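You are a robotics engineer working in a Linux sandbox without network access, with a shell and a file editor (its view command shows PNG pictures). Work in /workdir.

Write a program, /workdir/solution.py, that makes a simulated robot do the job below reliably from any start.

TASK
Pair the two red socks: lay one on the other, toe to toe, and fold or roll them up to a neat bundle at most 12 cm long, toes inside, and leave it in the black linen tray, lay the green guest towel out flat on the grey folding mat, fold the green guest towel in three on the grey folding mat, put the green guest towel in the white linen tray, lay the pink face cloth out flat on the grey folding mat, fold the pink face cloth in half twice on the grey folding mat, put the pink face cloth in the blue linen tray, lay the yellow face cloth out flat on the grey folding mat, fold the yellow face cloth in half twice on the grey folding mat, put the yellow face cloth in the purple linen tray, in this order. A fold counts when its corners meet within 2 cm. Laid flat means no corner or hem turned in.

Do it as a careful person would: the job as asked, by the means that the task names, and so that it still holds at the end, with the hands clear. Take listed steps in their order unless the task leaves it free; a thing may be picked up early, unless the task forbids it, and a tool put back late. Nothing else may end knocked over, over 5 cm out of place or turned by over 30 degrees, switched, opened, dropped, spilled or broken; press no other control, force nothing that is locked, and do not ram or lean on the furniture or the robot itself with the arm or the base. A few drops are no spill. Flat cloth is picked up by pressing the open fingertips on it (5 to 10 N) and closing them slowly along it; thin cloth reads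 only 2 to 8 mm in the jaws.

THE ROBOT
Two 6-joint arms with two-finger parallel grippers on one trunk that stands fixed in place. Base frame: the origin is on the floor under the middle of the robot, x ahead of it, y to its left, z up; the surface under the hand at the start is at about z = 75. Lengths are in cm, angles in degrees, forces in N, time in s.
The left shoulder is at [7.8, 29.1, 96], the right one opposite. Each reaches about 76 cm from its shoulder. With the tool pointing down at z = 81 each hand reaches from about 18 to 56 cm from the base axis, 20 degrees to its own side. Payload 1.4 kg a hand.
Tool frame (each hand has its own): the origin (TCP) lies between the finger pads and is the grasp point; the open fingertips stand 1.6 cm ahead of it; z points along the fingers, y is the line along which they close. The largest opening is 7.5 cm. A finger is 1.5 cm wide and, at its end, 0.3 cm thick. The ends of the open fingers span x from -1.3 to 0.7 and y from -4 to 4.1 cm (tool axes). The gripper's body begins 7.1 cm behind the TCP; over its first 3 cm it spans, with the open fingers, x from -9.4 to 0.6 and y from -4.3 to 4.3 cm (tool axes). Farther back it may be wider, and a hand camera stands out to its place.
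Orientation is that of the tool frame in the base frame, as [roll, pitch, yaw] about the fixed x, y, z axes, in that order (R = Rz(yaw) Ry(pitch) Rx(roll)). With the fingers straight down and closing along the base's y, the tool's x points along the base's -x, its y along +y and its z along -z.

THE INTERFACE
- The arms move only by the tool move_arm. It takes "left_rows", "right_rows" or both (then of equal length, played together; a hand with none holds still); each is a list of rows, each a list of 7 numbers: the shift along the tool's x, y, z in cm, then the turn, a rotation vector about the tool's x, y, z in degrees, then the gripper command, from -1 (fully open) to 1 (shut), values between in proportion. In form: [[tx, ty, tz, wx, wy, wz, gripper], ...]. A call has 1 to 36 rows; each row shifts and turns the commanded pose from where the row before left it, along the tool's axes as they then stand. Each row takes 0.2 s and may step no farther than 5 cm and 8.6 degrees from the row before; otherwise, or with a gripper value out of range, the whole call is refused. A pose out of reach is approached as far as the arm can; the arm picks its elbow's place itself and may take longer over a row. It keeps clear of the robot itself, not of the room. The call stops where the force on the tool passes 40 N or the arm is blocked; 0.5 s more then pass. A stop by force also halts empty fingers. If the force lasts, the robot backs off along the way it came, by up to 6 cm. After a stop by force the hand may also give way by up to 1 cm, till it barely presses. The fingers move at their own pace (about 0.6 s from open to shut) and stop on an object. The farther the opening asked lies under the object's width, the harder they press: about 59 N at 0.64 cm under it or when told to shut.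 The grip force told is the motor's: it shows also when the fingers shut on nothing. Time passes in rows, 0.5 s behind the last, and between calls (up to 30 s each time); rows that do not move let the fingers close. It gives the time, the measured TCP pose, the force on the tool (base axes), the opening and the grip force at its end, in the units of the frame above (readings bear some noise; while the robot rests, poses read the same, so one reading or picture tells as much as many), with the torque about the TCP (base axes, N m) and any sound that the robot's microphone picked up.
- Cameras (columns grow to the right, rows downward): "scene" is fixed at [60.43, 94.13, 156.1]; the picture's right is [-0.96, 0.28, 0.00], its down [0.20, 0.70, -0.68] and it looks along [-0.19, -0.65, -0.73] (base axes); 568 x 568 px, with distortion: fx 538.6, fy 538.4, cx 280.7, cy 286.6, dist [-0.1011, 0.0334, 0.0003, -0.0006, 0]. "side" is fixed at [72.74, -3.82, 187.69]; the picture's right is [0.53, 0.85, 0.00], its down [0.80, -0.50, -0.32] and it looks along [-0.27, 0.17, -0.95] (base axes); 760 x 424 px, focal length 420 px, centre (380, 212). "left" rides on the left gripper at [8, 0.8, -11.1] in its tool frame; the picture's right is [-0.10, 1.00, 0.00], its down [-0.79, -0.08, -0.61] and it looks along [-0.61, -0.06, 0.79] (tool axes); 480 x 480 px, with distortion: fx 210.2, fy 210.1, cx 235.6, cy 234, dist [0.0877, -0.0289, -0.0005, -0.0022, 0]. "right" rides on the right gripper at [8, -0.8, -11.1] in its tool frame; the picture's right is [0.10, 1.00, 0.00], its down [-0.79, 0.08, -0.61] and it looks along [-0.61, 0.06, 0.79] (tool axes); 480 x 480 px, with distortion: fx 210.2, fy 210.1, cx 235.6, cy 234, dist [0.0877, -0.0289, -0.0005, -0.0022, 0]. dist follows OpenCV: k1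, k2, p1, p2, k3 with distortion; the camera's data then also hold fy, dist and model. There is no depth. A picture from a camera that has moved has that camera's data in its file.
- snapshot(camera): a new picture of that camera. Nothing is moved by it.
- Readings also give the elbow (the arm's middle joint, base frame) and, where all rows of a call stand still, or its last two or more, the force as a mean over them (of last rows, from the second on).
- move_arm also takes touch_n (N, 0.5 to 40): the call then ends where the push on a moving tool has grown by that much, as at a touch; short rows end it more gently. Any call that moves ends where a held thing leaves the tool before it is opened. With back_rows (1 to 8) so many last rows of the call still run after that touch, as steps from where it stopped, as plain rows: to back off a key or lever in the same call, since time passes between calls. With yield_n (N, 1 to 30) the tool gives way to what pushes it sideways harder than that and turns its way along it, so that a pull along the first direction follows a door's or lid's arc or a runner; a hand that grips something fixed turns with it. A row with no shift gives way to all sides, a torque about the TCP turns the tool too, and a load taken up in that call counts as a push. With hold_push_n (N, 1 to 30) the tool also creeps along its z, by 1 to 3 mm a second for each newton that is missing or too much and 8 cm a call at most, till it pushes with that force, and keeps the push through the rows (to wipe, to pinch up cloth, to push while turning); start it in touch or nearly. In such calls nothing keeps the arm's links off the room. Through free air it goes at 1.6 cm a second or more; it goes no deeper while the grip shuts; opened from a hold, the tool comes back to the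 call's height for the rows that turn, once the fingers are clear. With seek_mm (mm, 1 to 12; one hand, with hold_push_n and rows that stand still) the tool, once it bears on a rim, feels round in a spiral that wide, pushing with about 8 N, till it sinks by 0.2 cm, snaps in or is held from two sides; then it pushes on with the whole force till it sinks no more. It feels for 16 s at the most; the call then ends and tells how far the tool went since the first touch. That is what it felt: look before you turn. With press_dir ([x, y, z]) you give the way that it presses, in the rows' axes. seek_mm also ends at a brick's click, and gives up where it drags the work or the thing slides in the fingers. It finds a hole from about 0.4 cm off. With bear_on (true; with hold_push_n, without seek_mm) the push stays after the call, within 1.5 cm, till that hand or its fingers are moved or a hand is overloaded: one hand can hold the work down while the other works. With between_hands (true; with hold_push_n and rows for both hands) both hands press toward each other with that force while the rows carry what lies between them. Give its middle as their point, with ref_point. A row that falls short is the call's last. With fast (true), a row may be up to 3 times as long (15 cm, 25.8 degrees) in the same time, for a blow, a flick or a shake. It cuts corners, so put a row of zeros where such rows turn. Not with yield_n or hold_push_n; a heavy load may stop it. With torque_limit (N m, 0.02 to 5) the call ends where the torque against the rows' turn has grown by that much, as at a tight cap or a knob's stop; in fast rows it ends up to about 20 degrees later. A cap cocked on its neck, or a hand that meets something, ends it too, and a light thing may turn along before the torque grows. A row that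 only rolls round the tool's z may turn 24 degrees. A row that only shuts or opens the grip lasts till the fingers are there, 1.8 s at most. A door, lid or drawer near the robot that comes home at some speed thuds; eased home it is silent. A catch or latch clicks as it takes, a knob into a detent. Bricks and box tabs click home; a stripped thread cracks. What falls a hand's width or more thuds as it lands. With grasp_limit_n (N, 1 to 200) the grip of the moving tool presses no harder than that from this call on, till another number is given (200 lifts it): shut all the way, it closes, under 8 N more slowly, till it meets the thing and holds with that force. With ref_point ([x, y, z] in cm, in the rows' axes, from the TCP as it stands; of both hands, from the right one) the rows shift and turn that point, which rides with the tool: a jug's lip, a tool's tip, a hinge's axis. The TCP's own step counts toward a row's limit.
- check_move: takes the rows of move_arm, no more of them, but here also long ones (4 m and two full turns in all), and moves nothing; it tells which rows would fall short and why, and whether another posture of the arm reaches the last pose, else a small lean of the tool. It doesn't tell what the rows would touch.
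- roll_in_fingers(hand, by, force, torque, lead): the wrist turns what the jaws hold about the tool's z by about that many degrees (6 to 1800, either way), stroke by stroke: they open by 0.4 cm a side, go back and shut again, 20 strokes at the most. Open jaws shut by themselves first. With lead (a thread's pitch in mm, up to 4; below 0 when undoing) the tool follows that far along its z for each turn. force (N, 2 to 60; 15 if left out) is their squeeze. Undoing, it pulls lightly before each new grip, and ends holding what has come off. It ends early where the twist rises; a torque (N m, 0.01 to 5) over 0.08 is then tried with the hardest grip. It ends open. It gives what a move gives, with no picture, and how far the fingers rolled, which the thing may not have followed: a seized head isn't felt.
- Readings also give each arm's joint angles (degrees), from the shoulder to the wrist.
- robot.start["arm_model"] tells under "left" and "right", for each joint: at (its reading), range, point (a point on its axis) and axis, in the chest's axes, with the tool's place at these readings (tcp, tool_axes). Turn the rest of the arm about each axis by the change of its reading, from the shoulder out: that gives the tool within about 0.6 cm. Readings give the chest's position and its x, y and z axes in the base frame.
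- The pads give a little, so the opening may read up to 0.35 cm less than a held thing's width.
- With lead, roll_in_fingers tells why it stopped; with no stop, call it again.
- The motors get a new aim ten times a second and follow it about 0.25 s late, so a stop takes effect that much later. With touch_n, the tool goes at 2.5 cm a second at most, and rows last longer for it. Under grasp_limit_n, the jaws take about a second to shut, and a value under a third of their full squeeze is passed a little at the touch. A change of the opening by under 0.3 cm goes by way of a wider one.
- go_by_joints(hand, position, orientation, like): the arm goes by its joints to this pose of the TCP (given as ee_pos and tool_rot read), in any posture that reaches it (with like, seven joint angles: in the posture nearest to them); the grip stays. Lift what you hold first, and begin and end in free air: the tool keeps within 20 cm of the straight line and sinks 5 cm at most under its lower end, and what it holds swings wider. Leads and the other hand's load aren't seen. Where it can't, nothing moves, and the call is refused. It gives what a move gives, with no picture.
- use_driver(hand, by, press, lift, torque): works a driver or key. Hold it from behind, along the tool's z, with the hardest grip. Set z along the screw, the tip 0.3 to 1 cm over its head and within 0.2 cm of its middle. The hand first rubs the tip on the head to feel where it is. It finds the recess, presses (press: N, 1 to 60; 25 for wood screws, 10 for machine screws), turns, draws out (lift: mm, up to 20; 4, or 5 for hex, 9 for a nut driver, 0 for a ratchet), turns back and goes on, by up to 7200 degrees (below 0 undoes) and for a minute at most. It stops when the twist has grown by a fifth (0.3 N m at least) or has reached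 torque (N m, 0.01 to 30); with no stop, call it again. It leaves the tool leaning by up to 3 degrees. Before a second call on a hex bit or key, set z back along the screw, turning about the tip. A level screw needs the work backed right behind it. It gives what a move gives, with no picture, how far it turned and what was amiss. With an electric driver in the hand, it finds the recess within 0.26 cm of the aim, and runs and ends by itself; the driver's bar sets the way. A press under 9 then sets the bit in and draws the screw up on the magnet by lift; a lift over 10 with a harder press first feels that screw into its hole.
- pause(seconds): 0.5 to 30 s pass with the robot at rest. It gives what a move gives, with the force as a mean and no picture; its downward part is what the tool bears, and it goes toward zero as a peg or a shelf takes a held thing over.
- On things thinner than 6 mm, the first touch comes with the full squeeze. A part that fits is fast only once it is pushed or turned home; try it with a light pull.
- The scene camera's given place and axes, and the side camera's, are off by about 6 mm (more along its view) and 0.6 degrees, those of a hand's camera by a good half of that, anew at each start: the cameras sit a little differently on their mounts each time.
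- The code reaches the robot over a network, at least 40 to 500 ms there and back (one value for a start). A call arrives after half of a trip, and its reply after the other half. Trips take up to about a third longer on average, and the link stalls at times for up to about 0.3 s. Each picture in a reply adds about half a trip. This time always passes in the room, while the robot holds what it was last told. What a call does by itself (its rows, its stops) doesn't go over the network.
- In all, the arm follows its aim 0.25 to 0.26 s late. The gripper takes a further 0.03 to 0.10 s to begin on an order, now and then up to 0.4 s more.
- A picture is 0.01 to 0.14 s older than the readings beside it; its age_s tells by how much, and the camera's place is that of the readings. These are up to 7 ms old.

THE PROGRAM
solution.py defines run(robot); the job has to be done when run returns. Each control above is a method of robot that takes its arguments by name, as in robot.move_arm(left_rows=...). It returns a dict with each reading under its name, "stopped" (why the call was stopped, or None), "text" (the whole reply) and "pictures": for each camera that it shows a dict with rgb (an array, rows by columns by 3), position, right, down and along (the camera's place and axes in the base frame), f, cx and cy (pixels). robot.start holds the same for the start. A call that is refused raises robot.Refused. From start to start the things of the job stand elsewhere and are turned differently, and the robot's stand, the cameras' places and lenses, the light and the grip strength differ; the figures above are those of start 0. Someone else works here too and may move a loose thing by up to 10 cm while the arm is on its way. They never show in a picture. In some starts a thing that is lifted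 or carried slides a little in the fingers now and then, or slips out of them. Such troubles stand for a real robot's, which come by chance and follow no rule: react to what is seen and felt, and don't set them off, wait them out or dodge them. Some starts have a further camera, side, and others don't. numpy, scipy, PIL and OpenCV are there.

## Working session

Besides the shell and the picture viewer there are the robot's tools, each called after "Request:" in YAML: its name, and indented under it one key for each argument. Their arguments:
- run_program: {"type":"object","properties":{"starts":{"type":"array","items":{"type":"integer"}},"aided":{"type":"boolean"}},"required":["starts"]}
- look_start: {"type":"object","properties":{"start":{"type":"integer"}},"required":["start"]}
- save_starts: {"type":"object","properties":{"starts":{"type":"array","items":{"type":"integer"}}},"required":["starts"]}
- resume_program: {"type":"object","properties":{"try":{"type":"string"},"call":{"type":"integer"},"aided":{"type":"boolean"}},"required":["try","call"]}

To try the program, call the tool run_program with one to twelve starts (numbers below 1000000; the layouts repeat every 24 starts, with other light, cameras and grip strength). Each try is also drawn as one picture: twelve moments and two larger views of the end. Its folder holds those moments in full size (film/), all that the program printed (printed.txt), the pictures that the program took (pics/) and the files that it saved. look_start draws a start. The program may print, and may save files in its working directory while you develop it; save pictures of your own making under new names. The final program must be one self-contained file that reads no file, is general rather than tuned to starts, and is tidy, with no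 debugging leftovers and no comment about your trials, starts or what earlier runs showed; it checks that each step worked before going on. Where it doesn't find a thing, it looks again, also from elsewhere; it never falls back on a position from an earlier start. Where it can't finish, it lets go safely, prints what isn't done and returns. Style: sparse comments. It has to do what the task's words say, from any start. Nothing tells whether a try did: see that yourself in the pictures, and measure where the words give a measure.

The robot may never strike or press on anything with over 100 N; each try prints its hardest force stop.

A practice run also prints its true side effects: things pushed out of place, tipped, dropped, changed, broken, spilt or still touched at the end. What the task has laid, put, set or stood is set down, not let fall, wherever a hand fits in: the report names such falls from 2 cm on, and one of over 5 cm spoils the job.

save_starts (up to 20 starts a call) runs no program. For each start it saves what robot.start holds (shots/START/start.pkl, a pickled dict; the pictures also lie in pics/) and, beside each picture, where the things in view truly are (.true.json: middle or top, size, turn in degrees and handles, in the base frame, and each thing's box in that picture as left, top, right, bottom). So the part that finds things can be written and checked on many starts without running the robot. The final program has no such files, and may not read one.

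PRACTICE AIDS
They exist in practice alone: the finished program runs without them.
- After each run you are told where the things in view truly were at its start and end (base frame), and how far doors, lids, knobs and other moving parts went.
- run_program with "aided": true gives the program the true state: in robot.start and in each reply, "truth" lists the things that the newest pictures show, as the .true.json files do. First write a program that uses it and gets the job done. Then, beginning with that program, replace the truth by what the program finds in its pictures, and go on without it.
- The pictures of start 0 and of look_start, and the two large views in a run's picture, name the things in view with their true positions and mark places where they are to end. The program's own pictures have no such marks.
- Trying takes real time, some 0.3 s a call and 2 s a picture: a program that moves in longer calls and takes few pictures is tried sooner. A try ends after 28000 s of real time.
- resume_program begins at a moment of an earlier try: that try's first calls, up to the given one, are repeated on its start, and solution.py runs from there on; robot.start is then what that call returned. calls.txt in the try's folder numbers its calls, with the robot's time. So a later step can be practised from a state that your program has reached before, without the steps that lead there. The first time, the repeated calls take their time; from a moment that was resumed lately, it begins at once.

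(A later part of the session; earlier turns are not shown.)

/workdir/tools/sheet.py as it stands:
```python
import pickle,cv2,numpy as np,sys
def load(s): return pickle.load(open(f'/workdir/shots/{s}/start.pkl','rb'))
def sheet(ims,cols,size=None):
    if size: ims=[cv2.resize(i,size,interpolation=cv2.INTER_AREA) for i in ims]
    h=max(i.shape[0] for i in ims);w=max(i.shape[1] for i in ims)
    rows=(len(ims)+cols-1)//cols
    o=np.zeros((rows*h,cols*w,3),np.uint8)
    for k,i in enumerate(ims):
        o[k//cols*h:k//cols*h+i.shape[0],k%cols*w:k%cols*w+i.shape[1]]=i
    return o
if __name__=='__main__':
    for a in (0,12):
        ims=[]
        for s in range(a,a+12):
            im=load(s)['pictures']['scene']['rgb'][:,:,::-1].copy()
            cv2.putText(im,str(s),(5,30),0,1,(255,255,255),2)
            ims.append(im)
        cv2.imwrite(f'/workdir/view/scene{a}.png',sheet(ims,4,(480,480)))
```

```bash
cd /workdir; cat src/i_socks.py src/j_job.py src/dev.py src/x_dev.py; cat tools/lg.py tools/vs.py
```

```text
# ---------------------------------------------------------------- socks

SOCK_AREA, SOCK_LENGTH = 182.0, 31.0
SOCK_BITE = 2.0


def flat_sock(outline, most):
    """The piece as a sock, if it is as long as one and covers at most `most` times as much."""
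    if not 0.75 < outline.area / SOCK_AREA < most or outline.length() < 0.8 * SOCK_LENGTH:
        return None
    sock = Sock(outline)
    return sock if abs(sock.length - SOCK_LENGTH) < 2.5 else None


class Valet(Folder):
    """Pairs the socks, too."""

    def end_spot(self, end, way, bite, lip, **more):
        bite += 0.6 * self.misses(end)
        spot = Spot(end - bite * way, heading(way), 25, bite + lip, **more)
        return spot, bite

    def plan_stack(self, top, low):
        """Cost and grips for laying one sock on the other by toe and cuff."""
        spots = []
        for end, way, goal, goal_way, bite, past in ((top.cuff, top.leg, low.cuff, low.leg, SOCK_BITE, 0.5),
                                                     (top.toe, top.foot, low.toe, low.foot, SOCK_BITE + 0.4, 1.0)):
            spot, bite = self.end_spot(end, way, bite, 1.2, turn=wrap(heading(goal_way) - heading(way)))
            spot.ends = goal - (bite - past) * goal_way
            spots.append(spot)
        plans = []
        for hands in (HANDS, HANDS[::-1]):
            cost, grips = self.plan_pinch(dict(zip(hands, spots)))
            cost += self.route({h: [(at(g.ends, MAT_Z + 1.2), g.turned(1))] for h, g in grips.items()})[0]
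            plans.append((cost + abs(spots[0].turn) / 20, grips, top, low))
        return cheapest(plans)

    def stack(self, socks):
        """Lifts one sock by its ends and trails it onto the other, heel first. False if that can't be done."""
        cost, grips, top, low = min((self.plan_stack(*pair) for pair in (socks, socks[::-1])),
                                    key=lambda plan: plan[0] + norm(plan[3].bend - self.on_mat(-6, 0)) / 3)
        self.robot.say("stack", cost, top.bend, low.bend)  #DEV
        if cost >= BLOCKED:
            return False
        if self.pinch(top.outline, grips):
            heel = at(low.bend - sum(g.ends for g in grips.values()) / 2, 0)
            sag, heel, paths = norm(heel), unit(heel), {}
            for h, g in grips.items():
                end = at(g.ends, MAT_Z + 1.2)
                stops = [g.tip, g.tip + heel * 2 + UP * (sag + 5), end + heel * (sag + 3) + UP * (sag + 4), end + heel * 1.5 + UP * 0.8]
                paths[h] = [(p, g.turned(min(1, k / 5))) for k, p in enumerate(
                    [p for a, b in zip(stops, stops[1:]) for p in np.linspace(a, b, 4)[1:]] + [end])]
            self.carry(paths, 3.0)
            self.let_go(grips)
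        return True

    def straighten(self, outline, lane):
        """Takes a sock, or a tangle of both, by one end and lays it across the mat, toe to the right."""
        P, plans = outline.pts, []
        for p in (P[i] for i in np.unravel_index(spatial.distance.cdist(P, P).argmax(), (len(P),) * 2)):
            way = unit(p - outline.cells[np.linalg.norm(outline.cells - p, axis=1) < 6].mean(0))
            spot = self.end_spot(p, way, 3.0, 1.0)[0]
            plans += [self.plan_pinch({h: spot}) for h in HANDS if self.misses(p) < 2]
        cost, grips = cheapest(plans + [(BLOCKED, None)])
        grips = grips if cost < BLOCKED else self.any_hold(outline)
        if self.pinch(outline, grips):
            self.drape(grips, SOCK_LENGTH, (lane,), (90, 270))

    def fold_socks(self, outline, plan, height):
        """One fold of the pair; the outline after it."""
        for _ in range(3):
            cost, grips = self.plan_over([plan(outline)])
            done = cost < BLOCKED and self.turn_over(outline, grips, height, 0.75)
            before, outline = outline, self.survey("red", outline.pts, CLOTH_Z + 0.8)[0]
            self.robot.socks("fold", outline)  #DEV
            if done and outline.length() < 0.75 * before.length():
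                return outline
            if abs(outline.length() - before.length()) > 2.5:
                break
        raise Untidy(outline)

    def bundle(self, pair):
        """Folds the feet onto the legs, then the heels over the toes. Returns the outline."""
        def feet(outline):
            sock = Sock(outline)
            spot, bite = self.end_spot(sock.toe, sock.foot, 2.6, 1.6, height=0.5, dip=6.0)
            spot.ends = sock.bend + sock.leg * (norm(sock.toe - sock.bend) - bite - self.robot.vary("short", 2.2, 3.2))
            spot.turn = wrap(heading(sock.leg) - heading(-sock.foot))
            return spot

        def heels(outline):
            rel = outline.cells - outline.centre
            along = (rel @ pair.leg)[np.abs(cross(pair.leg, rel)) < 1]
            spot, _ = self.end_spot(outline.centre + pair.leg * along.min(), -pair.leg, 2.6, 2.2, height=0.8, dip=8.0)
            spot.ends = outline.centre + pair.leg * (along.max() - self.robot.vary("cover", 1.2, 2.2))
            return spot

        outline = self.fold_socks(self.fold_socks(pair.outline, feet, 1.5), heels, 2.6)
        if outline.length() > 11.5:
            raise Untidy(outline)
        return outline

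    def stow_bundle(self, outline, along):
        """Grips the bundle across its whole width, so that it stays shut, and sets it down in the black tray."""
        tray = self.find_tray("black")
        for _ in range(3):
            spot = Spot(outline.centre - perp(along) * 3.75, heading(perp(along)), 15, 7.5, height=0.5, dip=0.0)
            cost, grips = cheapest([(cost + max(0.0, norm(tray.centre - arm_base(h)) - 55), grips)
                                    for h in HANDS for cost, grips in [self.plan_pinch({h: spot})]])
            if self.pinch(outline, grips, hover=6):
                break
            outline = self.survey("red", outline.pts, CLOTH_Z + 1.0)[0]
            if outline.length() > 11.5:
                raise Untidy(outline)
        else:
            raise Untidy(outline)
        (h, grip), = grips.items()
        way = unit(tray.centre - arm_base(h))
        short = way * np.clip(norm(tray.centre - arm_base(h)) - 64, 0, 2.5)
        over = spaced([grip.tip, grip.tip + UP * 12, at(tray.centre - short, MAT_Z + 14)])
        turn = wrap(heading(way) - grip.yaw)
        self.carry({h: [(p, tool_frame(grip.yaw + turn * t)) for p, t in zip(over, np.linspace(0, 1, len(over)))]})
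        self.moved_tray(h, tray)
        self.carry({h: [(at(tray.centre - short, MAT_Z + z), tool_frame(heading(way))) for z in (14, 8, 2)]})
        self.robot.say("in", self.tip(h), self.force(h), self.gap(h))  #DEV
        self.let_go(grips, 5.0, -way * 2, 7.0)
        outline = self.survey("red", tray.corners(), CLOTH_Z + 1.2)[0]
        self.robot.socks("stowed", outline)  #DEV
        if outline.length() > 12 + self.slack or tray.beyond(outline.pts).max() > 0.5 + self.slack:
            raise Untidy(outline)

    def do_socks(self):
        around, self.slack = self.world.mat(shrink=2), 0.0
        for _ in range(14):
            pieces = self.survey("red", around)[:2]
            self.robot.socks("look", pieces[0])  #DEV
            socks = [flat_sock(piece, 1.2 if len(pieces) == 2 else 1.45) for piece in pieces]
            around = np.concatenate([self.world.mat(shrink=2)] + [piece.pts for piece in pieces])
            try:
                if len(pieces) == 1 and socks[0]:
                    return self.stow_bundle(self.bundle(socks[0]), socks[0].leg)
                if not (len(pieces) == 2 and all(socks) and self.stack(socks)):
                    k = socks.index(None) if None in socks else int(np.argmax([piece.centre[0] for piece in pieces]))
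                    rest = pieces[k - 1].centre - self.on_mat(0, 0)
                    self.straighten(pieces[k], -7 if rest[0] > 0 else 9)
                elif not self.missed:
                    around = min(pieces, key=lambda piece: norm(piece.centre - self.tip("left")[:2] / 2 - self.tip("right")[:2] / 2)).pts
            except Untidy as untidy:
                self.slack += 0.4
                self.straighten(untidy.outline, -3)
        raise Failed("the red socks won't make a neat bundle")
# ---------------------------------------------------------------- the job

LINENS = (Linen("green", "guest towel", (39.3, 25.2), "white"), Linen("pink", "face cloth", (24.5, 24.5), "blue"),
          Linen("yellow", "face cloth", (24.5, 24.5), "purple"))


def run(robot):
    valet = Valet(robot)
    steps = [("pairing the red socks and leaving them in the black tray", valet.do_socks)]
    steps += [(f"folding the {linen.name} and putting it in the {linen.tray} tray", functools.partial(valet.do_linen, linen))
              for linen in LINENS]
    try:
        valet.get_bearings()
        while steps:
            steps[0][1]()
            steps.pop(0)
    except (Failed, robot.Refused) as trouble:
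        print(f"Stopped: {trouble}. Not done: {'; '.join(name for name, _ in steps)}.")
    valet.stand_down()
import os, pickle, time, json, traceback
class TimeUp(BaseException): pass
TRAYNAME={'black':'linen sock','white':'linen towel','blue':'linen pink','purple':'linen yellow'}
def plain(v):
    if isinstance(v,np.ndarray): return np.round(v,2).tolist()
    if isinstance(v,(np.floating,float)): return round(float(v),3)
    if isinstance(v,(np.integer,np.bool_)): return v.item()
    if isinstance(v,dict): return {k:plain(x) for k,x in v.items()}
    if isinstance(v,(list,tuple)): return [plain(x) for x in v]
    return v
def fold_error(stage,C,quad):
    """oracle: how far corners that should meet are apart"""
    C=C[:,:2]; D=np.linalg.norm(C[:,None]-C,axis=-1)
    if stage=='half': return min(max(D[0,1],D[2,3]),max(D[1,2],D[0,3]))
    if stage=='quarter': return D.max()
    if stage=='third': return np.linalg.norm(quad[:,None]-C,axis=-1).min(1).max()
    pairs=[(0,1),(2,3)] if D[0,1]+D[2,3]<D[1,2]+D[0,3] and abs(D[0,1]-25)<4 else [(1,2),(3,0)]
    d=np.sort(np.linalg.norm(C[:,None]-quad,axis=-1).min(1)); return max(d[1],abs(d[2]-13),abs(d[3]-13))
class Tap:
    """dev only: records every call"""
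    def __init__(self, robot, cap=1e9):
        self.r=robot; self.start=robot.start; self.Refused=robot.Refused; self.t0=time.time(); self.time=robot.start.get('time_s',0); self.cap=cap
        self.f=open('log.pkl','wb'); self.out=open('say.txt','w'); self.n=0; self.P={}; self.V={}; self.plan={}
        self.no=int(os.getcwd().split('start')[-1].split('_')[0]); self.T={}; self.take(robot.start); self.k=0; self.rng=np.random.default_rng(self.no+int(self.t0)%1000*1000)
        self.use_oracle=False
    def take(self,r):
        k=0
        for t in r.get('truth',[]):
            n=t['name']
            if n=='red sock': n+=str(k); k+=1
            self.T[n]=t
    def __getattr__(self, name):
        def call(**kw):
            if time.time()-self.t0>self.cap: raise TimeUp()
            r=getattr(self.r,name)(**kw); self.n+=1
            self.take(r)
            if 'time_s' in r: self.time=r['time_s']
            pickle.dump((name,kw,{k:v for k,v in r.items() if k!='pictures'},time.time()-self.t0),self.f); self.f.flush()
            if name=='move_arm':
                w=[l for l in r['text'].split('\n') if not l.startswith(('time_s','left_','right_','chest','left joints allow','right joints allow','stops so far')) and 'changed by as much' not in l]
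                if w: self.say('   !',' | '.join(w).replace(', approached as far as the arm can','')[:200])
            return r
        return call
    def say(self,*a):
        f=lambda x:np.round(x,2 if np.size(x)==1 else 1).tolist() if isinstance(x,(np.ndarray,float,np.floating)) else x
        print('[#%d %.0f/%.0f]'%(self.n,self.time,time.time()-self.t0),*[str(f(x)).replace(', ',',') for x in a],file=self.out,flush=True)
    def off(self):
        return at(self.rig.world.x[:2]-np.array(self.T['grey folding mat']['top'][:2]),0)
    def true(self,name,key='own_corners'):
        return np.array(self.T[name][key])+self.off() if name in self.T and 'grey folding mat' in self.T else None
    def tray_error(self,tray):
        t=self.true(TRAYNAME[tray.colour],'top')
        return None if t is None else tray.centre-t[:2]
    def keep(self,tag,views,found=(),**more):
        self.k+=1; os.makedirs('v',exist_ok=True)
        vs=[]
        for view in views:
            d={k:v for k,v in view.__dict__.items() if k not in('ch','free')}; d['free']=np.packbits(view.free>0.5); d['cast']=self.rig.world.cast.get(view.name); vs.append(d)
        pickle.dump(dict(views=vs,mat=self.rig.world.x[:3].copy(),T=dict(self.T),n=self.n,pts=[o.pts for o in found],z=found[0].patch.z if found else 75.7,**more),open('v/%03d_%s.pkl'%(self.k,tag),'wb'))
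    def extra_look(self,hands,cam=None):
        if self.P.get('extra'):
            for h in ([cam] if cam else hands): self.keep('extra',[self.rig.look(h,own=False)])
    def vary(self,name,*options,names=None):
        if name in self.P: return self.P[name]
        if name not in self.V:
            i=self.rng.integers(len(options)); self.V[name]=(i,names[i] if names else options[i])
        return options[self.V[name][0]]
    def fresh(self,*names):
        self.V={k:v for k,v in self.V.items() if names and k not in names}
    def result(self,**kw):
        kw.update(k=self.k,no=self.no,n=self.n,t=self.time,V={k:v[1] for k,v in self.V.items()})
        print(json.dumps(plain(kw)),file=open('res.jsonl','a'))
    def oracle(self,linen,rated,known):
        C=self.true(linen.name)
        if C is None: return self.say('   cand',[round(p,2) for c,p in rated if p>0.15])
        pickle.dump((self.k,linen.colour,known),open('known.pkl','ab'))
        d=[np.linalg.norm(C[:,:2]-c.point,axis=1).min() for c,_ in rated]
        self.say('   cand',[(round(p,2),round(float(x),1)) for (c,p),x in zip(rated,d) if p>0.15 or x<2])
    def pinched(self,grips):
        f=self.rig; self.say('shut',*[x for h in grips for x in (f.tip(h),f.force(h),f.gap(h),f.now[h+'_gripper_force'])])
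        for h,g in grips.items():
            self.result(what='pinch',hand=h,gap=f.gap(h),tip=g.tip,point=g.spot.point,out=g.out,opening=g.spot.opening,dip=g.spot.dip,height=g.spot.height,over=g.spot.over,lean=math.degrees(math.acos(min(1,-g.axes[2,2]))))
    def planned(self,stage,linen,outline,cost,grips,way):
        self.say('PLAN',stage,cost,list(grips or ()),way,{k:v[1] for k,v in self.V.items()})
        self.plan=dict(q0=outline.quad(),C0=self.true(linen.name),way=way,cost=cost,k0=self.k,grips={h:(g.spot.point,g.spot.ends,g.out) for h,g in (grips or {}).items()})
    def note(self,stage,linen,outline,verdict=None,**more):
        q=outline.quad(); C=self.true(linen.name); err=None; t=self.T.get(linen.name,{})
        if C is not None and stage not in('flat','again'):
            err=fold_error({'swing':'part','stowed':'third' if linen.colour=='green' else 'quarter'}.get(stage,stage),C,q)
        self.say('NOTE',stage,verdict,sides(q),'misfit',outline.misfit(q),'off',off_square(q,more.get('size',linen.size)),'err',err,t.get('lies_open'),t.get('top_z'),C)
        tray=self.rig.trays[linen.tray]
        self.result(what=stage,name=linen.name,C=C,quad=q,misfit=outline.misfit(q),err=err,verdict=verdict,open=t.get('lies_open'),top=t.get('top_z'),
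                    tray=(tray.centre,tray.yaw),**(self.plan if stage!='flat' else {}),**more)
        if self.use_oracle and err is not None: return err<self.use_oracle or stage=='stowed'
        return verdict
    def socks(self,stage,outline):
        T=None
        if 'red sock1' in self.T: T=np.array([np.r_[self.true('red sock%d'%k),[self.true('red sock%d'%k,'neck')]] for k in (0,1)])
        self.say('SOCKS',stage,outline.area,outline.length(),None if T is None else np.linalg.norm(T[0]-T[1],axis=1))
        self.result(what='sock'+stage,T=T,area=outline.area,length=outline.length(),centre=outline.centre)
def run(robot):
    tap=Tap(robot,CAP); f=Valet(tap); tap.rig=f; tap.use_oracle=ORACLE; tap.P.update(FIXED)
    k=tap.no%3 if ROTATE else 0
    try:
        f.get_bearings()
        tap.say('trays',*[x for t in f.found_trays() for x in (t.colour,t.centre,tap.tray_error(t))])
        for name,job in [('socks',f.do_socks)]+[(L.name,lambda L=L:f.do_linen(L)) for L in LINENS[k:]+LINENS[:k]]:
            try: tap.say('JOB',name); job(); tap.say('DONE',name)
            except Exception:
                tap.say('FAILED',traceback.format_exc()[-600:]); f.stand_down()
        f.stand_down(); tap.say('END')
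    except (Exception,TimeUp): tap.say('ABORT',traceback.format_exc()[-300:])
CAP=3600; ORACLE=4.0; ROTATE=True; FIXED=dict(extra=1)
import pickle,glob,sys
import numpy as np, cv2
sys.path.insert(0,'/workdir/tools')
from sheet import sheet
def log(run):
    out=[]
    with open(f'/workdir/runs/{run}/log.pkl','rb') as f:
        while True:
            try: out.append(pickle.load(f))
            except Exception: break
    return out
def extra(r):
    return [l for l in r['text'].split('\n') if not l.startswith(('time_s','left_','right_','chest','left joints allow','right joints allow'))]
"""vs.py COLS SIZE globs...: sheet of kept views; TOP=half (cm) draws them from above around the outline"""
import pickle,glob,sys,cv2,numpy as np,os
sys.path.insert(0,'/workdir/tools')
from sheet import sheet
G={}
exec(''.join(open(f'/workdir/src/{n}.py').read()+'\n' for n in 'a_base b_view c_world d_rig e_see'.split()),G)
def lv(f): return pickle.load(open(f,'rb'))
def mkview(d):
    v=G['View'](d['name'],dict(rgb=d['rgb'],position=d['pos'],right=d['R'][:,0],down=d['R'][:,1],along=d['R'][:,2],f=d['K'][0,0],fy=d['K'][1,1],cx=d['K'][0,2],cy=d['K'][1,2],dist=d['dist']))
    v.free=np.unpackbits(d['free'])[:v.free.size].reshape(v.free.shape).astype(np.float32)
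    c=d.get('cast')
    if c is not None and len(c)==3: v.ch-=c
    else: v.balance(np.r_[c if c is not None else (0,0),4.4],G['raised'](np.mgrid[18:66:1.5,-45:45:1.5].reshape(2,-1).T,75.3))
    return v
def top(views,centre,half,size,z=75.7):
    g=np.indices((size,size)).transpose(1,2,0)*(2*half/(size-1)); grid=G['raised'](centre+half-g,z)
    out=np.zeros((size,size,3),np.uint8); best=np.zeros((size,size))
    for v in views:
        uv=v.project(grid); w=(G['sample'](np.ones_like(v.free),uv)>0.99)*(0.01+(G['sample'](v.free,uv)>0.99))*(v.K[0,0]*(v.pos[2]-z)/((grid-v.pos)**2).sum(-1))
        im=cv2.remap(v.rgb,uv.astype(np.float32),None,cv2.INTER_CUBIC); m=w>best; out[m]=im[m][:,::-1]; best=np.maximum(best,w)
    return out,lambda p:tuple(np.round((centre+half-np.array(p)[:2])[::-1]*(size-1)/(2*half)).astype(int).tolist())
def pic(f,size=None,half=None):
    d=lv(f)
    if half and d['pts']:
        P=np.concatenate(d['pts']); c=(P.max(0)+P.min(0))/2
        im,px=top([mkview(v) for v in d['views']],c,half,size)
        if os.environ.get('GAM'): im=(255*(im/255.)**0.6).astype(np.uint8)
        col=os.path.basename(f)[4:-4]
        if 'grey folding mat' in d['T'] and not os.environ.get('PLAIN'):
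            off=d['mat'][:2]-np.array(d['T']['grey folding mat']['top'][:2])
            for n,t in d['T'].items():
                if n.startswith(col) and 'own_corners' in t:
                    for k,p in enumerate(t['own_corners']): cv2.circle(im,px(np.array(p[:2])+off),3,[(255,0,0),(0,0,0),(255,255,255),(255,0,255)][k],1)
    else:
        im=d['views'][0]['rgb'][:,:,::-1].copy()
        if d['views'][0]['name']!='scene': im=im[::-1,::-1].copy()
        if size: im=cv2.resize(im,(size,size),interpolation=cv2.INTER_AREA)
    cv2.putText(im,f.split('/')[-3].split('_start')[-1]+' '+os.path.basename(f)[:-4]+' #%d'%d['n'],(4,14),0,0.45,(0,255,255),1)
    return im
if __name__=='__main__':
    fs=[f for p in sys.argv[3:] for f in sorted(glob.glob('/workdir/runs/'+p+('' if p.endswith('.pkl') else '.pkl')))]
    cv2.imwrite('/workdir/view/a.png',sheet([pic(f,int(sys.argv[2]),float(os.environ.get('TOP',0))) for f in fs],int(sys.argv[1]))); print(len(fs))
```

```bash
cd /workdir/runs; for s in 65 60; do echo == $s; grep -n -E "force|JOB|DONE|FAILED|ABORT|tray|recheck" 009_start$s/say.txt | cut -c1-230 | head -45; done
```

```text
== 65
1:[#0 0/1] trays black [66.5,5.7] [-1.0,1.9] white [32.5,5.7] [-0.5,1.5] blue [26.0,23.2] [-0.0,1.3] purple [45.0,24.7] [-0.0,2.4]
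2:[#0 0/1] JOB socks
20:[#31 56/821]    ! stopped in row 4 (right hand): the force on the tool passed its limit at 40 N (the readings are from after the stop); the commanded pose is now the measured one
26:[#40 76/1271]    ! stopped in row 3 (left hand): the force on the tool passed its limit at 40 N (the readings are from after the stop); the commanded pose is now the measured one
27:[#41 80/1438]    ! stopped in row 4 (left hand): the force on the tool passed its limit at 40 N (the readings are from after the stop); the commanded pose is now the measured one
28:[#42 81/1478]    ! stopped in row 4 (left hand): the force on the tool passed its limit at 40 N (the readings are from after the stop); the commanded pose is now the measured one
29:[#44 83/1537]    ! stopped in row 4 (left hand): the force on the tool passed its limit at 40 N (the readings are from after the stop); the commanded pose is now the measured one
30:[#46 84/1589]    ! stopped in row 3 (left hand): the force on the tool passed its limit at 40 N (the readings are from after the stop); the commanded pose is now the measured one
32:[#48 86/1647]    ! stopped in row 3 (left hand): the force on the tool passed its limit at 40 N (the readings are from after the stop); the commanded pose is now the measured one
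33:[#49 87/1692]    ! stopped in row 4 (left hand): the force on the tool passed its limit at 40 N (the readings are from after the stop); the commanded pose is now the measured one
34:[#51 88/1731]    ! stopped in row 4 (left hand): the force on the tool passed its limit at 40 N (the readings are from after the stop); the commanded pose is now the measured one
35:[#53 90/1768]    ! stopped in row 3 (left hand): the force on the tool passed its limit at 40 N (the readings are from after the stop); the commanded pose is now the measured one
37:[#55 91/1810]    ! stopped in row 3 (left hand): the force on the tool passed its limit at 40 N (the readings are from after the stop); the commanded pose is now the measured one
42:[#64 112/2154]    ! stopped in row 4 (right hand): the force on the tool passed its limit at 40 N (the readings are from after the stop); the commanded pose is now the measured one
48:[#73 134/2520]    ! stopped in row 4 (right hand): the force on the tool passed its limit at 40 N (the readings are from after the stop); the commanded pose is now the measured one
50:[#75 141/2682]    ! stopped in row 4 (right hand): the force on the tool passed its limit at 40 N (the readings are from after the stop); the commanded pose is now the measured one
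51:[#76 142/2710]    ! stopped in row 3 (right hand): the force on the tool passed its limit at 40 N (the readings are from after the stop); the commanded pose is now the measured one
52:[#78 143/2744]    ! stopped in row 3 (right hand): the force on the tool passed its limit at 40 N (the readings are from after the stop); the commanded pose is now the measured one
53:[#80 144/2778]    ! stopped in row 3 (right hand): the force on the tool passed its limit at 40 N (the readings are from after the stop); the commanded pose is now the measured one
57:[#85 151/2925]    ! stopped in row 5 (right hand): the force on the tool passed its limit at 234 N (the readings are from after the stop); the commanded pose is now the measured one
59:[#86 154/3037]    ! stopped in row 11 (right hand): the force on the tool passed its limit at 98 N (the readings are from after the stop); the commanded pose is now the measured one
60:[#87 158/3115]    ! stopped in row 4 (right hand): the force on the tool passed its limit at 40 N (the readings are from after the stop); the commanded pose is now the measured one
61:[#88 159/3143]    ! stopped in row 4 (right hand): the force on the tool passed its limit at 40 N (the readings are from after the stop); the commanded pose is now the measured one
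63:[#91 161/3150] FAILED 6,in do_socks
76:[#92 163/3152] JOB yellow face cloth
83:[#100 178/3204]    ! stopped in row 23 (right hand): the force on the tool passed its limit at 40 N (the readings are from after the stop); the commanded pose is now the measured one
84:[#102 181/3298]    ! stopped in row 3 (right hand): the force on the tool passed its limit at 40 N (the readings are from after the stop); the commanded pose is now the measured one
89:[#108 187/3350]    ! stopped in row 4 (right hand): the force on the tool passed its limit at 40 N (the readings are from after the stop); the commanded pose is now the measured one
90:[#110 188/3381]    ! stopped in row 3 (right hand): the force on the tool passed its limit at 40 N (the readings are from after the stop); the commanded pose is now the measured one
91:[#112 190/3412]    ! stopped in row 3 (right hand): the force on the tool passed its limit at 40 N (the readings are from after the stop); the commanded pose is now the measured one
95:[#114 192/3454]    ! stopped in row 4 (right hand): the force on the tool passed its limit at 40 N (the readings are from after the stop); the commanded pose is now the measured one
96:[#115 193/3485]    ! stopped in row 3 (right hand): the force on the tool passed its limit at 40 N (the readings are from after the stop); the commanded pose is now the measured one
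97:[#117 194/3515]    ! stopped in row 4 (right hand): the force on the tool passed its limit at 40 N (the readings are from after the stop); the commanded pose is now the measured one
98:[#119 196/3547]    ! stopped in row 3 (right hand): the force on the tool passed its limit at 40 N (the readings are from after the stop); the commanded pose is now the measured one
102:[#121 197/3570]    ! stopped in row 1 (right hand): the force on the tool passed its limit at 40 N (the readings are from after the stop); the commanded pose is now the measured one
103:[#122 198/3593]    ! stopped in row 3 (right hand): the force on the tool passed its limit at 40 N (the readings are from after the stop); the commanded pose is now the measured one
104:[#124 199/3618]    ! stopped in row 3 (right hand): the force on the tool passed its limit at 40 N (the readings are from after the stop); the commanded pose is now the measured one
105:[#124 199/3618] ABORT w_of(name,self.robot.snapshot(camera=name)["pictures"][name],**options)
== 60
1:[#0 0/1] trays black [66.7,55.8] [-0.3,-1.1] white [32.7,41.3] [-0.4,-2.1] blue [25.7,60.3] [-0.4,-0.8] purple [43.7,59.8] [-0.4,-1.3]
2:[#0 0/1] JOB socks
25:[#40 84/548] tray black True [68.0,57.0] -46.0 [0.5,-0.0]
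29:[#47 99/972] recheck True [-0.2,-0.5] [0.2,-0.6]
31:[#49 105/1155]    ! stopped in row 4 (left hand): the force on the tool passed its limit at 40 N (the readings are from after the stop); the commanded pose is now the measured one
32:[#50 107/1219]    ! stopped in row 4 (left hand): the force on the tool passed its limit at 40 N (the readings are from after the stop); the commanded pose is now the measured one
37:[#58 120/1780]    ! stopped in row 6 (left hand): the force on the tool passed its limit at 40 N (the readings are from after the stop); the commanded pose is now the measured one
38:[#60 125/1950]    ! stopped in row 4 (left hand): the force on the tool passed its limit at 40 N (the readings are from after the stop); the commanded pose is now the measured one
43:[#69 140/2299]    ! stopped in row 3 (left hand): the force on the tool passed its limit at 40 N (the readings are from after the stop); the commanded pose is now the measured one
44:[#71 143/2401]    ! stopped in row 3 (left hand): the force on the tool passed its limit at 40 N (the readings are from after the stop); the commanded pose is now the measured one
45:[#73 145/2460]    ! stopped in row 3 (left hand): the force on the tool passed its limit at 40 N (the readings are from after the stop); the commanded pose is now the measured one
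46:[#75 148/2518]    ! stopped in row 3 (left hand): the force on the tool passed its limit at 40 N (the readings are from after the stop); the commanded pose is now the measured one
49:[#79 153/2599]    ! stopped in row 3 (left hand): the force on the tool passed its limit at 40 N (the readings are from after the stop); the commanded pose is now the measured one
50:[#81 156/2656]    ! stopped in row 3 (left hand): the force on the tool passed its limit at 40 N (the readings are from after the stop); the commanded pose is now the measured one
51:[#83 158/2718]    ! stopped in row 3 (left hand): the force on the tool passed its limit at 40 N (the readings are from after the stop); the commanded pose is now the measured one
53:[#85 161/2795]    ! stopped in row 3 (left hand): the force on the tool passed its limit at 40 N (the readings are from after the stop); the commanded pose is now the measured one
54:[#86 162/2832]    ! stopped in row 3 (left hand): the force on the tool passed its limit at 40 N (the readings are from after the stop); the commanded pose is now the measured one
55:[#88 165/2898]    ! stopped in row 3 (left hand): the force on the tool passed its limit at 40 N (the readings are from after the stop); the commanded pose is now the measured one
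56:[#90 167/2978]    ! stopped in row 3 (left hand): the force on the tool passed its limit at 40 N (the readings are from after the stop); the commanded pose is now the measured one
58:[#92 169/3035]    ! stopped in row 3 (left hand): the force on the tool passed its limit at 40 N (the readings are from after the stop); the commanded pose is now the measured one
59:[#93 171/3071]    ! stopped in row 3 (left hand): the force on the tool passed its limit at 40 N (the readings are from after the stop); the commanded pose is now the measured one
60:[#95 173/3127]    ! stopped in row 3 (left hand): the force on the tool passed its limit at 40 N (the readings are from after the stop); the commanded pose is now the measured one
61:[#97 176/3186]    ! stopped in row 3 (left hand): the force on the tool passed its limit at 40 N (the readings are from after the stop); the commanded pose is now the measured one
63:[#99 178/3262]    ! stopped in row 3 (left hand): the force on the tool passed its limit at 40 N (the readings are from after the stop); the commanded pose is now the measured one
64:[#100 180/3299]    ! stopped in row 3 (left hand): the force on the tool passed its limit at 40 N (the readings are from after the stop); the commanded pose is now the measured one
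68:[#107 193/3469]    ! stopped in row 5 (left hand): the force on the tool passed its limit at 127 N (the readings are from after the stop); the commanded pose is now the measured one
73:[#114 213/3623] ABORT ution.py",line 559,in play
```

```bash
cd /workdir/runs; head -32 009_start65/say.txt | cut -c1-200; echo; sed -n 18,40p 009_start60/say.txt | cut -c1-200; for s in 48 49 52 58; do echo == $s;  grep -n -B6 -m1 "passed its limit" 009_start$s/say.txt | cut -c1-200; done
```

```text
[#0 0/1] trays black [66.5,5.7] [-1.0,1.9] white [32.5,5.7] [-0.5,1.5] blue [26.0,23.2] [-0.0,1.3] purple [45.0,24.7] [-0.0,2.4]
[#0 0/1] JOB socks
[#4 5/8] SOCKS look 183.92 28.82 [18.5,17.3,14.8,14.9,17.2]
[#4 5/8] stack 1.82 [47.4,-27.4] [30.2,-29.0]
[#6 9/15] close left [0.4,0.3] 0.009999999776482582 yaw/lean 12.73 27.27
[#7 9/16] close right [0.0,-0.1] 0.0 yaw/lean -39.22 4.0
[#8 10/20] down [44.6,-12.3,75.7] [1.0,-2.0,4.9] [37.9,-39.0,75.5] [-0.7,-0.6,6.5]
[#9 13/43] shut [45.0,-12.9,75.6] [-2.3,0.9,6.1] 0.19 55.1 [38.1,-38.6,75.5] [-0.3,-0.1,6.3] 0.23 33.0
[#13 22/121] SOCKS look 191.88 28.47 [1.4,1.9,1.4,1.5,0.8]
[#15 25/126] close right [3.0,0.0] 0.03999999910593033 yaw/lean -27.66 9.21
[#17 27/130] SOCKS fold 183.8 27.77 [1.4,1.9,1.4,1.5,0.8]
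[#19 29/134] close right [0.3,-0.3] 0.009999999776482582 yaw/lean -27.62 15.21
[#20 31/140] down [20.2,-39.6,75.9] [2.2,-1.1,11.5]
[#21 33/205] shut [20.2,-39.2,75.9] [2.0,-0.7,7.0] 0.23 55.0
[#22 36/338] over [-0.2,-1.0,0.3] [0.3,-2.0,1.3] 0.22
[#26 40/418] SOCKS fold 172.84 27.58 [22.1,1.6,1.4,1.6,3.8]
[#28 42/450] close right [2.4,0.8] 0.09000000357627869 yaw/lean -22.34 9.21
[#29 44/464] down [22.0,-38.4,76.4] [-1.3,0.0,5.8]
[#30 55/789] shut [22.0,-38.4,76.3] [-0.6,0.3,5.0] 2.76 55.2
[#31 56/821]    ! stopped in row 4 (right hand): the force on the tool passed its limit at 40 N (the readings are from after the stop); the commanded pose is now the measured one
[#31 56/821] over [-6.3,-17.6,-0.1] [0.0,-2.9,-3.4] 3.39
[#35 61/878] SOCKS fold 171.48 26.71 [20.1,1.6,1.4,1.6,3.4]
[#37 65/884] close left [0.1,0.6] 0.0 yaw/lean -32.09 8.06
[#38 66/908] down [30.2,-14.5,76.2] [2.5,-4.6,1.9]
[#39 75/1231] shut [30.1,-14.5,75.9] [-0.8,1.1,3.1] 2.29 52.1
[#40 76/1271]    ! stopped in row 3 (left hand): the force on the tool passed its limit at 40 N (the readings are from after the stop); the commanded pose is now the measured one
[#41 80/1438]    ! stopped in row 4 (left hand): the force on the tool passed its limit at 40 N (the readings are from after the stop); the commanded pose is now the measured one
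[#42 81/1478]    ! stopped in row 4 (left hand): the force on the tool passed its limit at 40 N (the readings are from after the stop); the commanded pose is now the measured one
[#44 83/1537]    ! stopped in row 4 (left hand): the force on the tool passed its limit at 40 N (the readings are from after the stop); the commanded pose is now the measured one
[#46 84/1589]    ! stopped in row 3 (left hand): the force on the tool passed its limit at 40 N (the readings are from after the stop); the commanded pose is now the measured one
[#47 84/1594] SOCKS look 128.44 20.08 [20.7,1.6,1.4,1.6,3.4]
[#48 86/1647]    ! stopped in row 3 (left hand): the force on the tool passed its limit at 40 N (the readings are from after the stop); the commanded pose is now the measured one

[#25 54/363] over [0.1,-0.1,-0.2] [-0.3,-0.2,1.5] 0.16
[#29 59/403] SOCKS fold 109.56 18.07 [4.3,1.3,1.2,1.5,1.8]
[#31 62/408] close left [0.0,-0.1] 0.0 yaw/lean 13.82 8.0
[#32 65/414] down [31.1,9.1,76.1] [1.2,-0.2,0.6]
[#33 72/468] shut [30.6,10.1,76.0] [0.7,1.2,7.8] 0.63 8.4
[#34 75/499] over [0.3,-0.3,-0.2] [0.1,-0.3,1.9] 0.4
[#38 80/542] SOCKS fold 62.08 9.12 [2.6,1.7,1.1,1.2,1.9]
[#40 84/548] tray black True [68.0,57.0] -46.0 [0.5,-0.0]
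[#42 87/554] close left [-0.1,-0.3] 0.03999999910593033 yaw/lean -76.18 0.0
[#43 90/562] down [28.5,21.9,75.7] [0.3,-0.2,0.4]
[#44 94/628] shut [28.4,22.0,75.3] [-0.4,-0.6,6.8] 1.36 58.0
[#47 99/972] recheck True [-0.2,-0.5] [0.2,-0.6]
[#48 103/1087] in [66.0,56.2,77.5] [0.3,0.2,1.8] 1.19
[#49 105/1155]    ! stopped in row 4 (left hand): the force on the tool passed its limit at 40 N (the readings are from after the stop); the commanded pose is now the measured one
[#50 107/1219]    ! stopped in row 4 (left hand): the force on the tool passed its limit at 40 N (the readings are from after the stop); the commanded pose is now the measured one
[#53 110/1313] SOCKS stowed 69.2 12.2 [2.6,1.6,0.9,1.3,1.7]
[#55 113/1370] close left [-1.0,0.6] 0.11999999731779099 yaw/lean 65.16 37.18
[#56 115/1461] down [62.9,57.4,76.8] [-0.4,-1.3,7.4]
[#57 118/1637] shut [63.6,57.3,76.9] [1.5,-2.6,8.5] 0.92 58.4
[#58 120/1780]    ! stopped in row 6 (left hand): the force on the tool passed its limit at 40 N (the readings are from after the stop); the commanded pose is now the measured one
[#60 125/1950]    ! stopped in row 4 (left hand): the force on the tool passed its limit at 40 N (the readings are from after the stop); the commanded pose is now the measured one
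[#64 129/1963] SOCKS look 77.84 11.79 [2.1,2.4,1.3,1.3,2.3]
[#66 133/2027] close left [1.8,-1.0] 0.03999999910593033 yaw/lean -24.47 37.0
== 48
29-[#38 58/812]    ! right hand out of reach: row 1 (row 1: joint 4 at its end (1 is at the shoulder); short by 12.7 cm and 25.0 degrees)
30-[#40 59/827]    ! right hand out of reach: row 1 (row 1: joint 4 at its end (1 is at the shoulder); short by 4.6 cm and 6.0 degrees)
31-[#41 60/838]    ! right hand out of reach: row 1 (row 1: joint 4 at its end (1 is at the shoulder); short by 10.9 cm and 14.0 degrees)
32-[#42 60/849]    ! right hand out of reach: row 1 (row 1: joint 4 at its end (1 is at the shoulder); short by 14.3 cm and 22.0 degrees)
33-[#43 61/864]    ! right hand out of reach: row 1 (row 1: joint 4 at its end (1 is at the shoulder); short by 14.6 cm and 25.0 degrees)
34-[#44 62/878]    ! right hand out of reach: row 1 (row 1: joint 4 at its end (1 is at the shoulder); short by 14.3 cm and 25.0 degrees)
35:[#45 64/900]    ! stopped in row 2 (right hand): the force on the tool passed its limit at 40 N (the readings are from after the stop); the commanded pose is now the measured one
== 49
99-[#164 331/1647] hold left [46.5,4.0] 377.99 -62.99 right [40.5,-16.9] 396.14 18.86
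100-[#166 334/1651] close left [-1.0,-0.6] 0.029999999329447746 yaw/lean -72.01 8.6
101-[#167 334/1652] close right [0.3,1.0] 0.03999999910593033 yaw/lean -53.86 5.0
102-[#168 337/1656] down [47.1,4.1,75.7] [-2.2,1.3,0.6] [42.2,-14.8,75.5] [-0.3,-0.8,3.7]
103-[#169 340/1672] shut [46.7,3.9,74.9] [0.4,-0.7,5.5] 0.51 51.8 [42.5,-14.5,75.3] [0.3,-0.6,6.8] 0.19 52.2
104-[#171 345/1726] taut 19.96 0.44 0.19
105:[#172 347/1796]    ! stopped in row 8 (right hand): the force on the tool passed its limit at 43 N (the readings are from after the stop); the commanded pose is now the measured one
== 52
89-[#135 228/1058] down [20.4,45.9,76.1] [2.4,0.8,24.3] [23.0,23.8,76.2] [0.1,-0.9,7.0]
90-[#136 235/1085] shut [20.5,45.8,75.8] [0.5,0.6,7.4] 0.0 15.4 [23.1,24.6,76.2] [0.4,-1.0,7.7] 0.3 58.5
91-[#141 242/1100]    cand [(0.28,1.4),(0.64,0.7),(0.69,8.8),(0.16,7.5),(0.26,7.4),(0.47,0.8)]
92-[#141 242/1100] hold left [22.2,45.2] 139.12 -14.12 right [24.2,25.4] 225.39 -10.39
93-[#143 247/1106] close left [-0.3,-0.5] 0.0 yaw/lean 49.12 14.85
94-[#144 247/1107] close right [0.1,-0.8] 0.019999999552965164 yaw/lean -44.61 8.6
95:[#145 249/1111]    ! stopped in row 4 (left hand): the force on the tool passed its limit at 40 N (the readings are from after the stop); the commanded pose is now the measured one
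== 58
215-[#327 614/2694]    cand [(0.12,1.3),(0.12,0.9),(0.75,10.1),(0.2,16.2),(0.15,11.9),(0.76,5.2),(0.35,9.6)]
216-[#327 614/2694] hold left [18.6,54.8] 369.69 0.0
217-[#329 617/2698] close left [-0.1,0.8] 0.20999999344348907 yaw/lean 99.69 5.0
218-[#331 619/2702]    cand [(0.1,1.3),(0.09,0.8),(0.74,10.0),(0.78,14.1),(0.15,16.1),(0.67,4.9),(0.45,9.3)]
219-[#331 619/2702] hold left [28.6,58.5] 299.47 0.0
220-[#333 621/2707] close left [0.8,-0.6] 0.05000000074505806 yaw/lean 29.47 2.0
221:[#334 624/2716]    ! stopped in row 4 (left hand): the force on the tool passed its limit at 43 N (the readings are from after the stop); the commanded pose is now the measured one
```

```bash
cd /workdir; export OMP_NUM_THREADS=1 OPENBLAS_NUM_THREADS=1; ls runs/009_start65/v runs/009_start65/film | head -70; python tools/vs.py 4 400 '009_start65/v/00[4-9]*' '009_start65/v/01[0-5]*'
```

```text
runs/009_start65/film:
00_0s.png
01_18s.png
02_36s.png
03_55s.png
04_66s.png
05_80s.png
06_96s.png
07_118s.png
08_141s.png
09_158s.png
10_187s.png
11_199s.png

runs/009_start65/v:
001_red.pkl
002_close.pkl
003_close.pkl
004_red.pkl
005_close.pkl
006_red.pkl
007_close.pkl
008_extra.pkl
009_red.pkl
010_close.pkl
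011_extra.pkl
012_red.pkl
013_close.pkl
014_red.pkl
015_red.pkl
016_red.pkl
017_close.pkl
018_extra.pkl
019_red.pkl
020_close.pkl
021_extra.pkl
022_red.pkl
023_close.pkl
024_red.pkl
025_yellow.pkl
026_close.pkl
027_yellow.pkl
028_close.pkl
029_yellow.pkl
030_yellow.pkl
12
```

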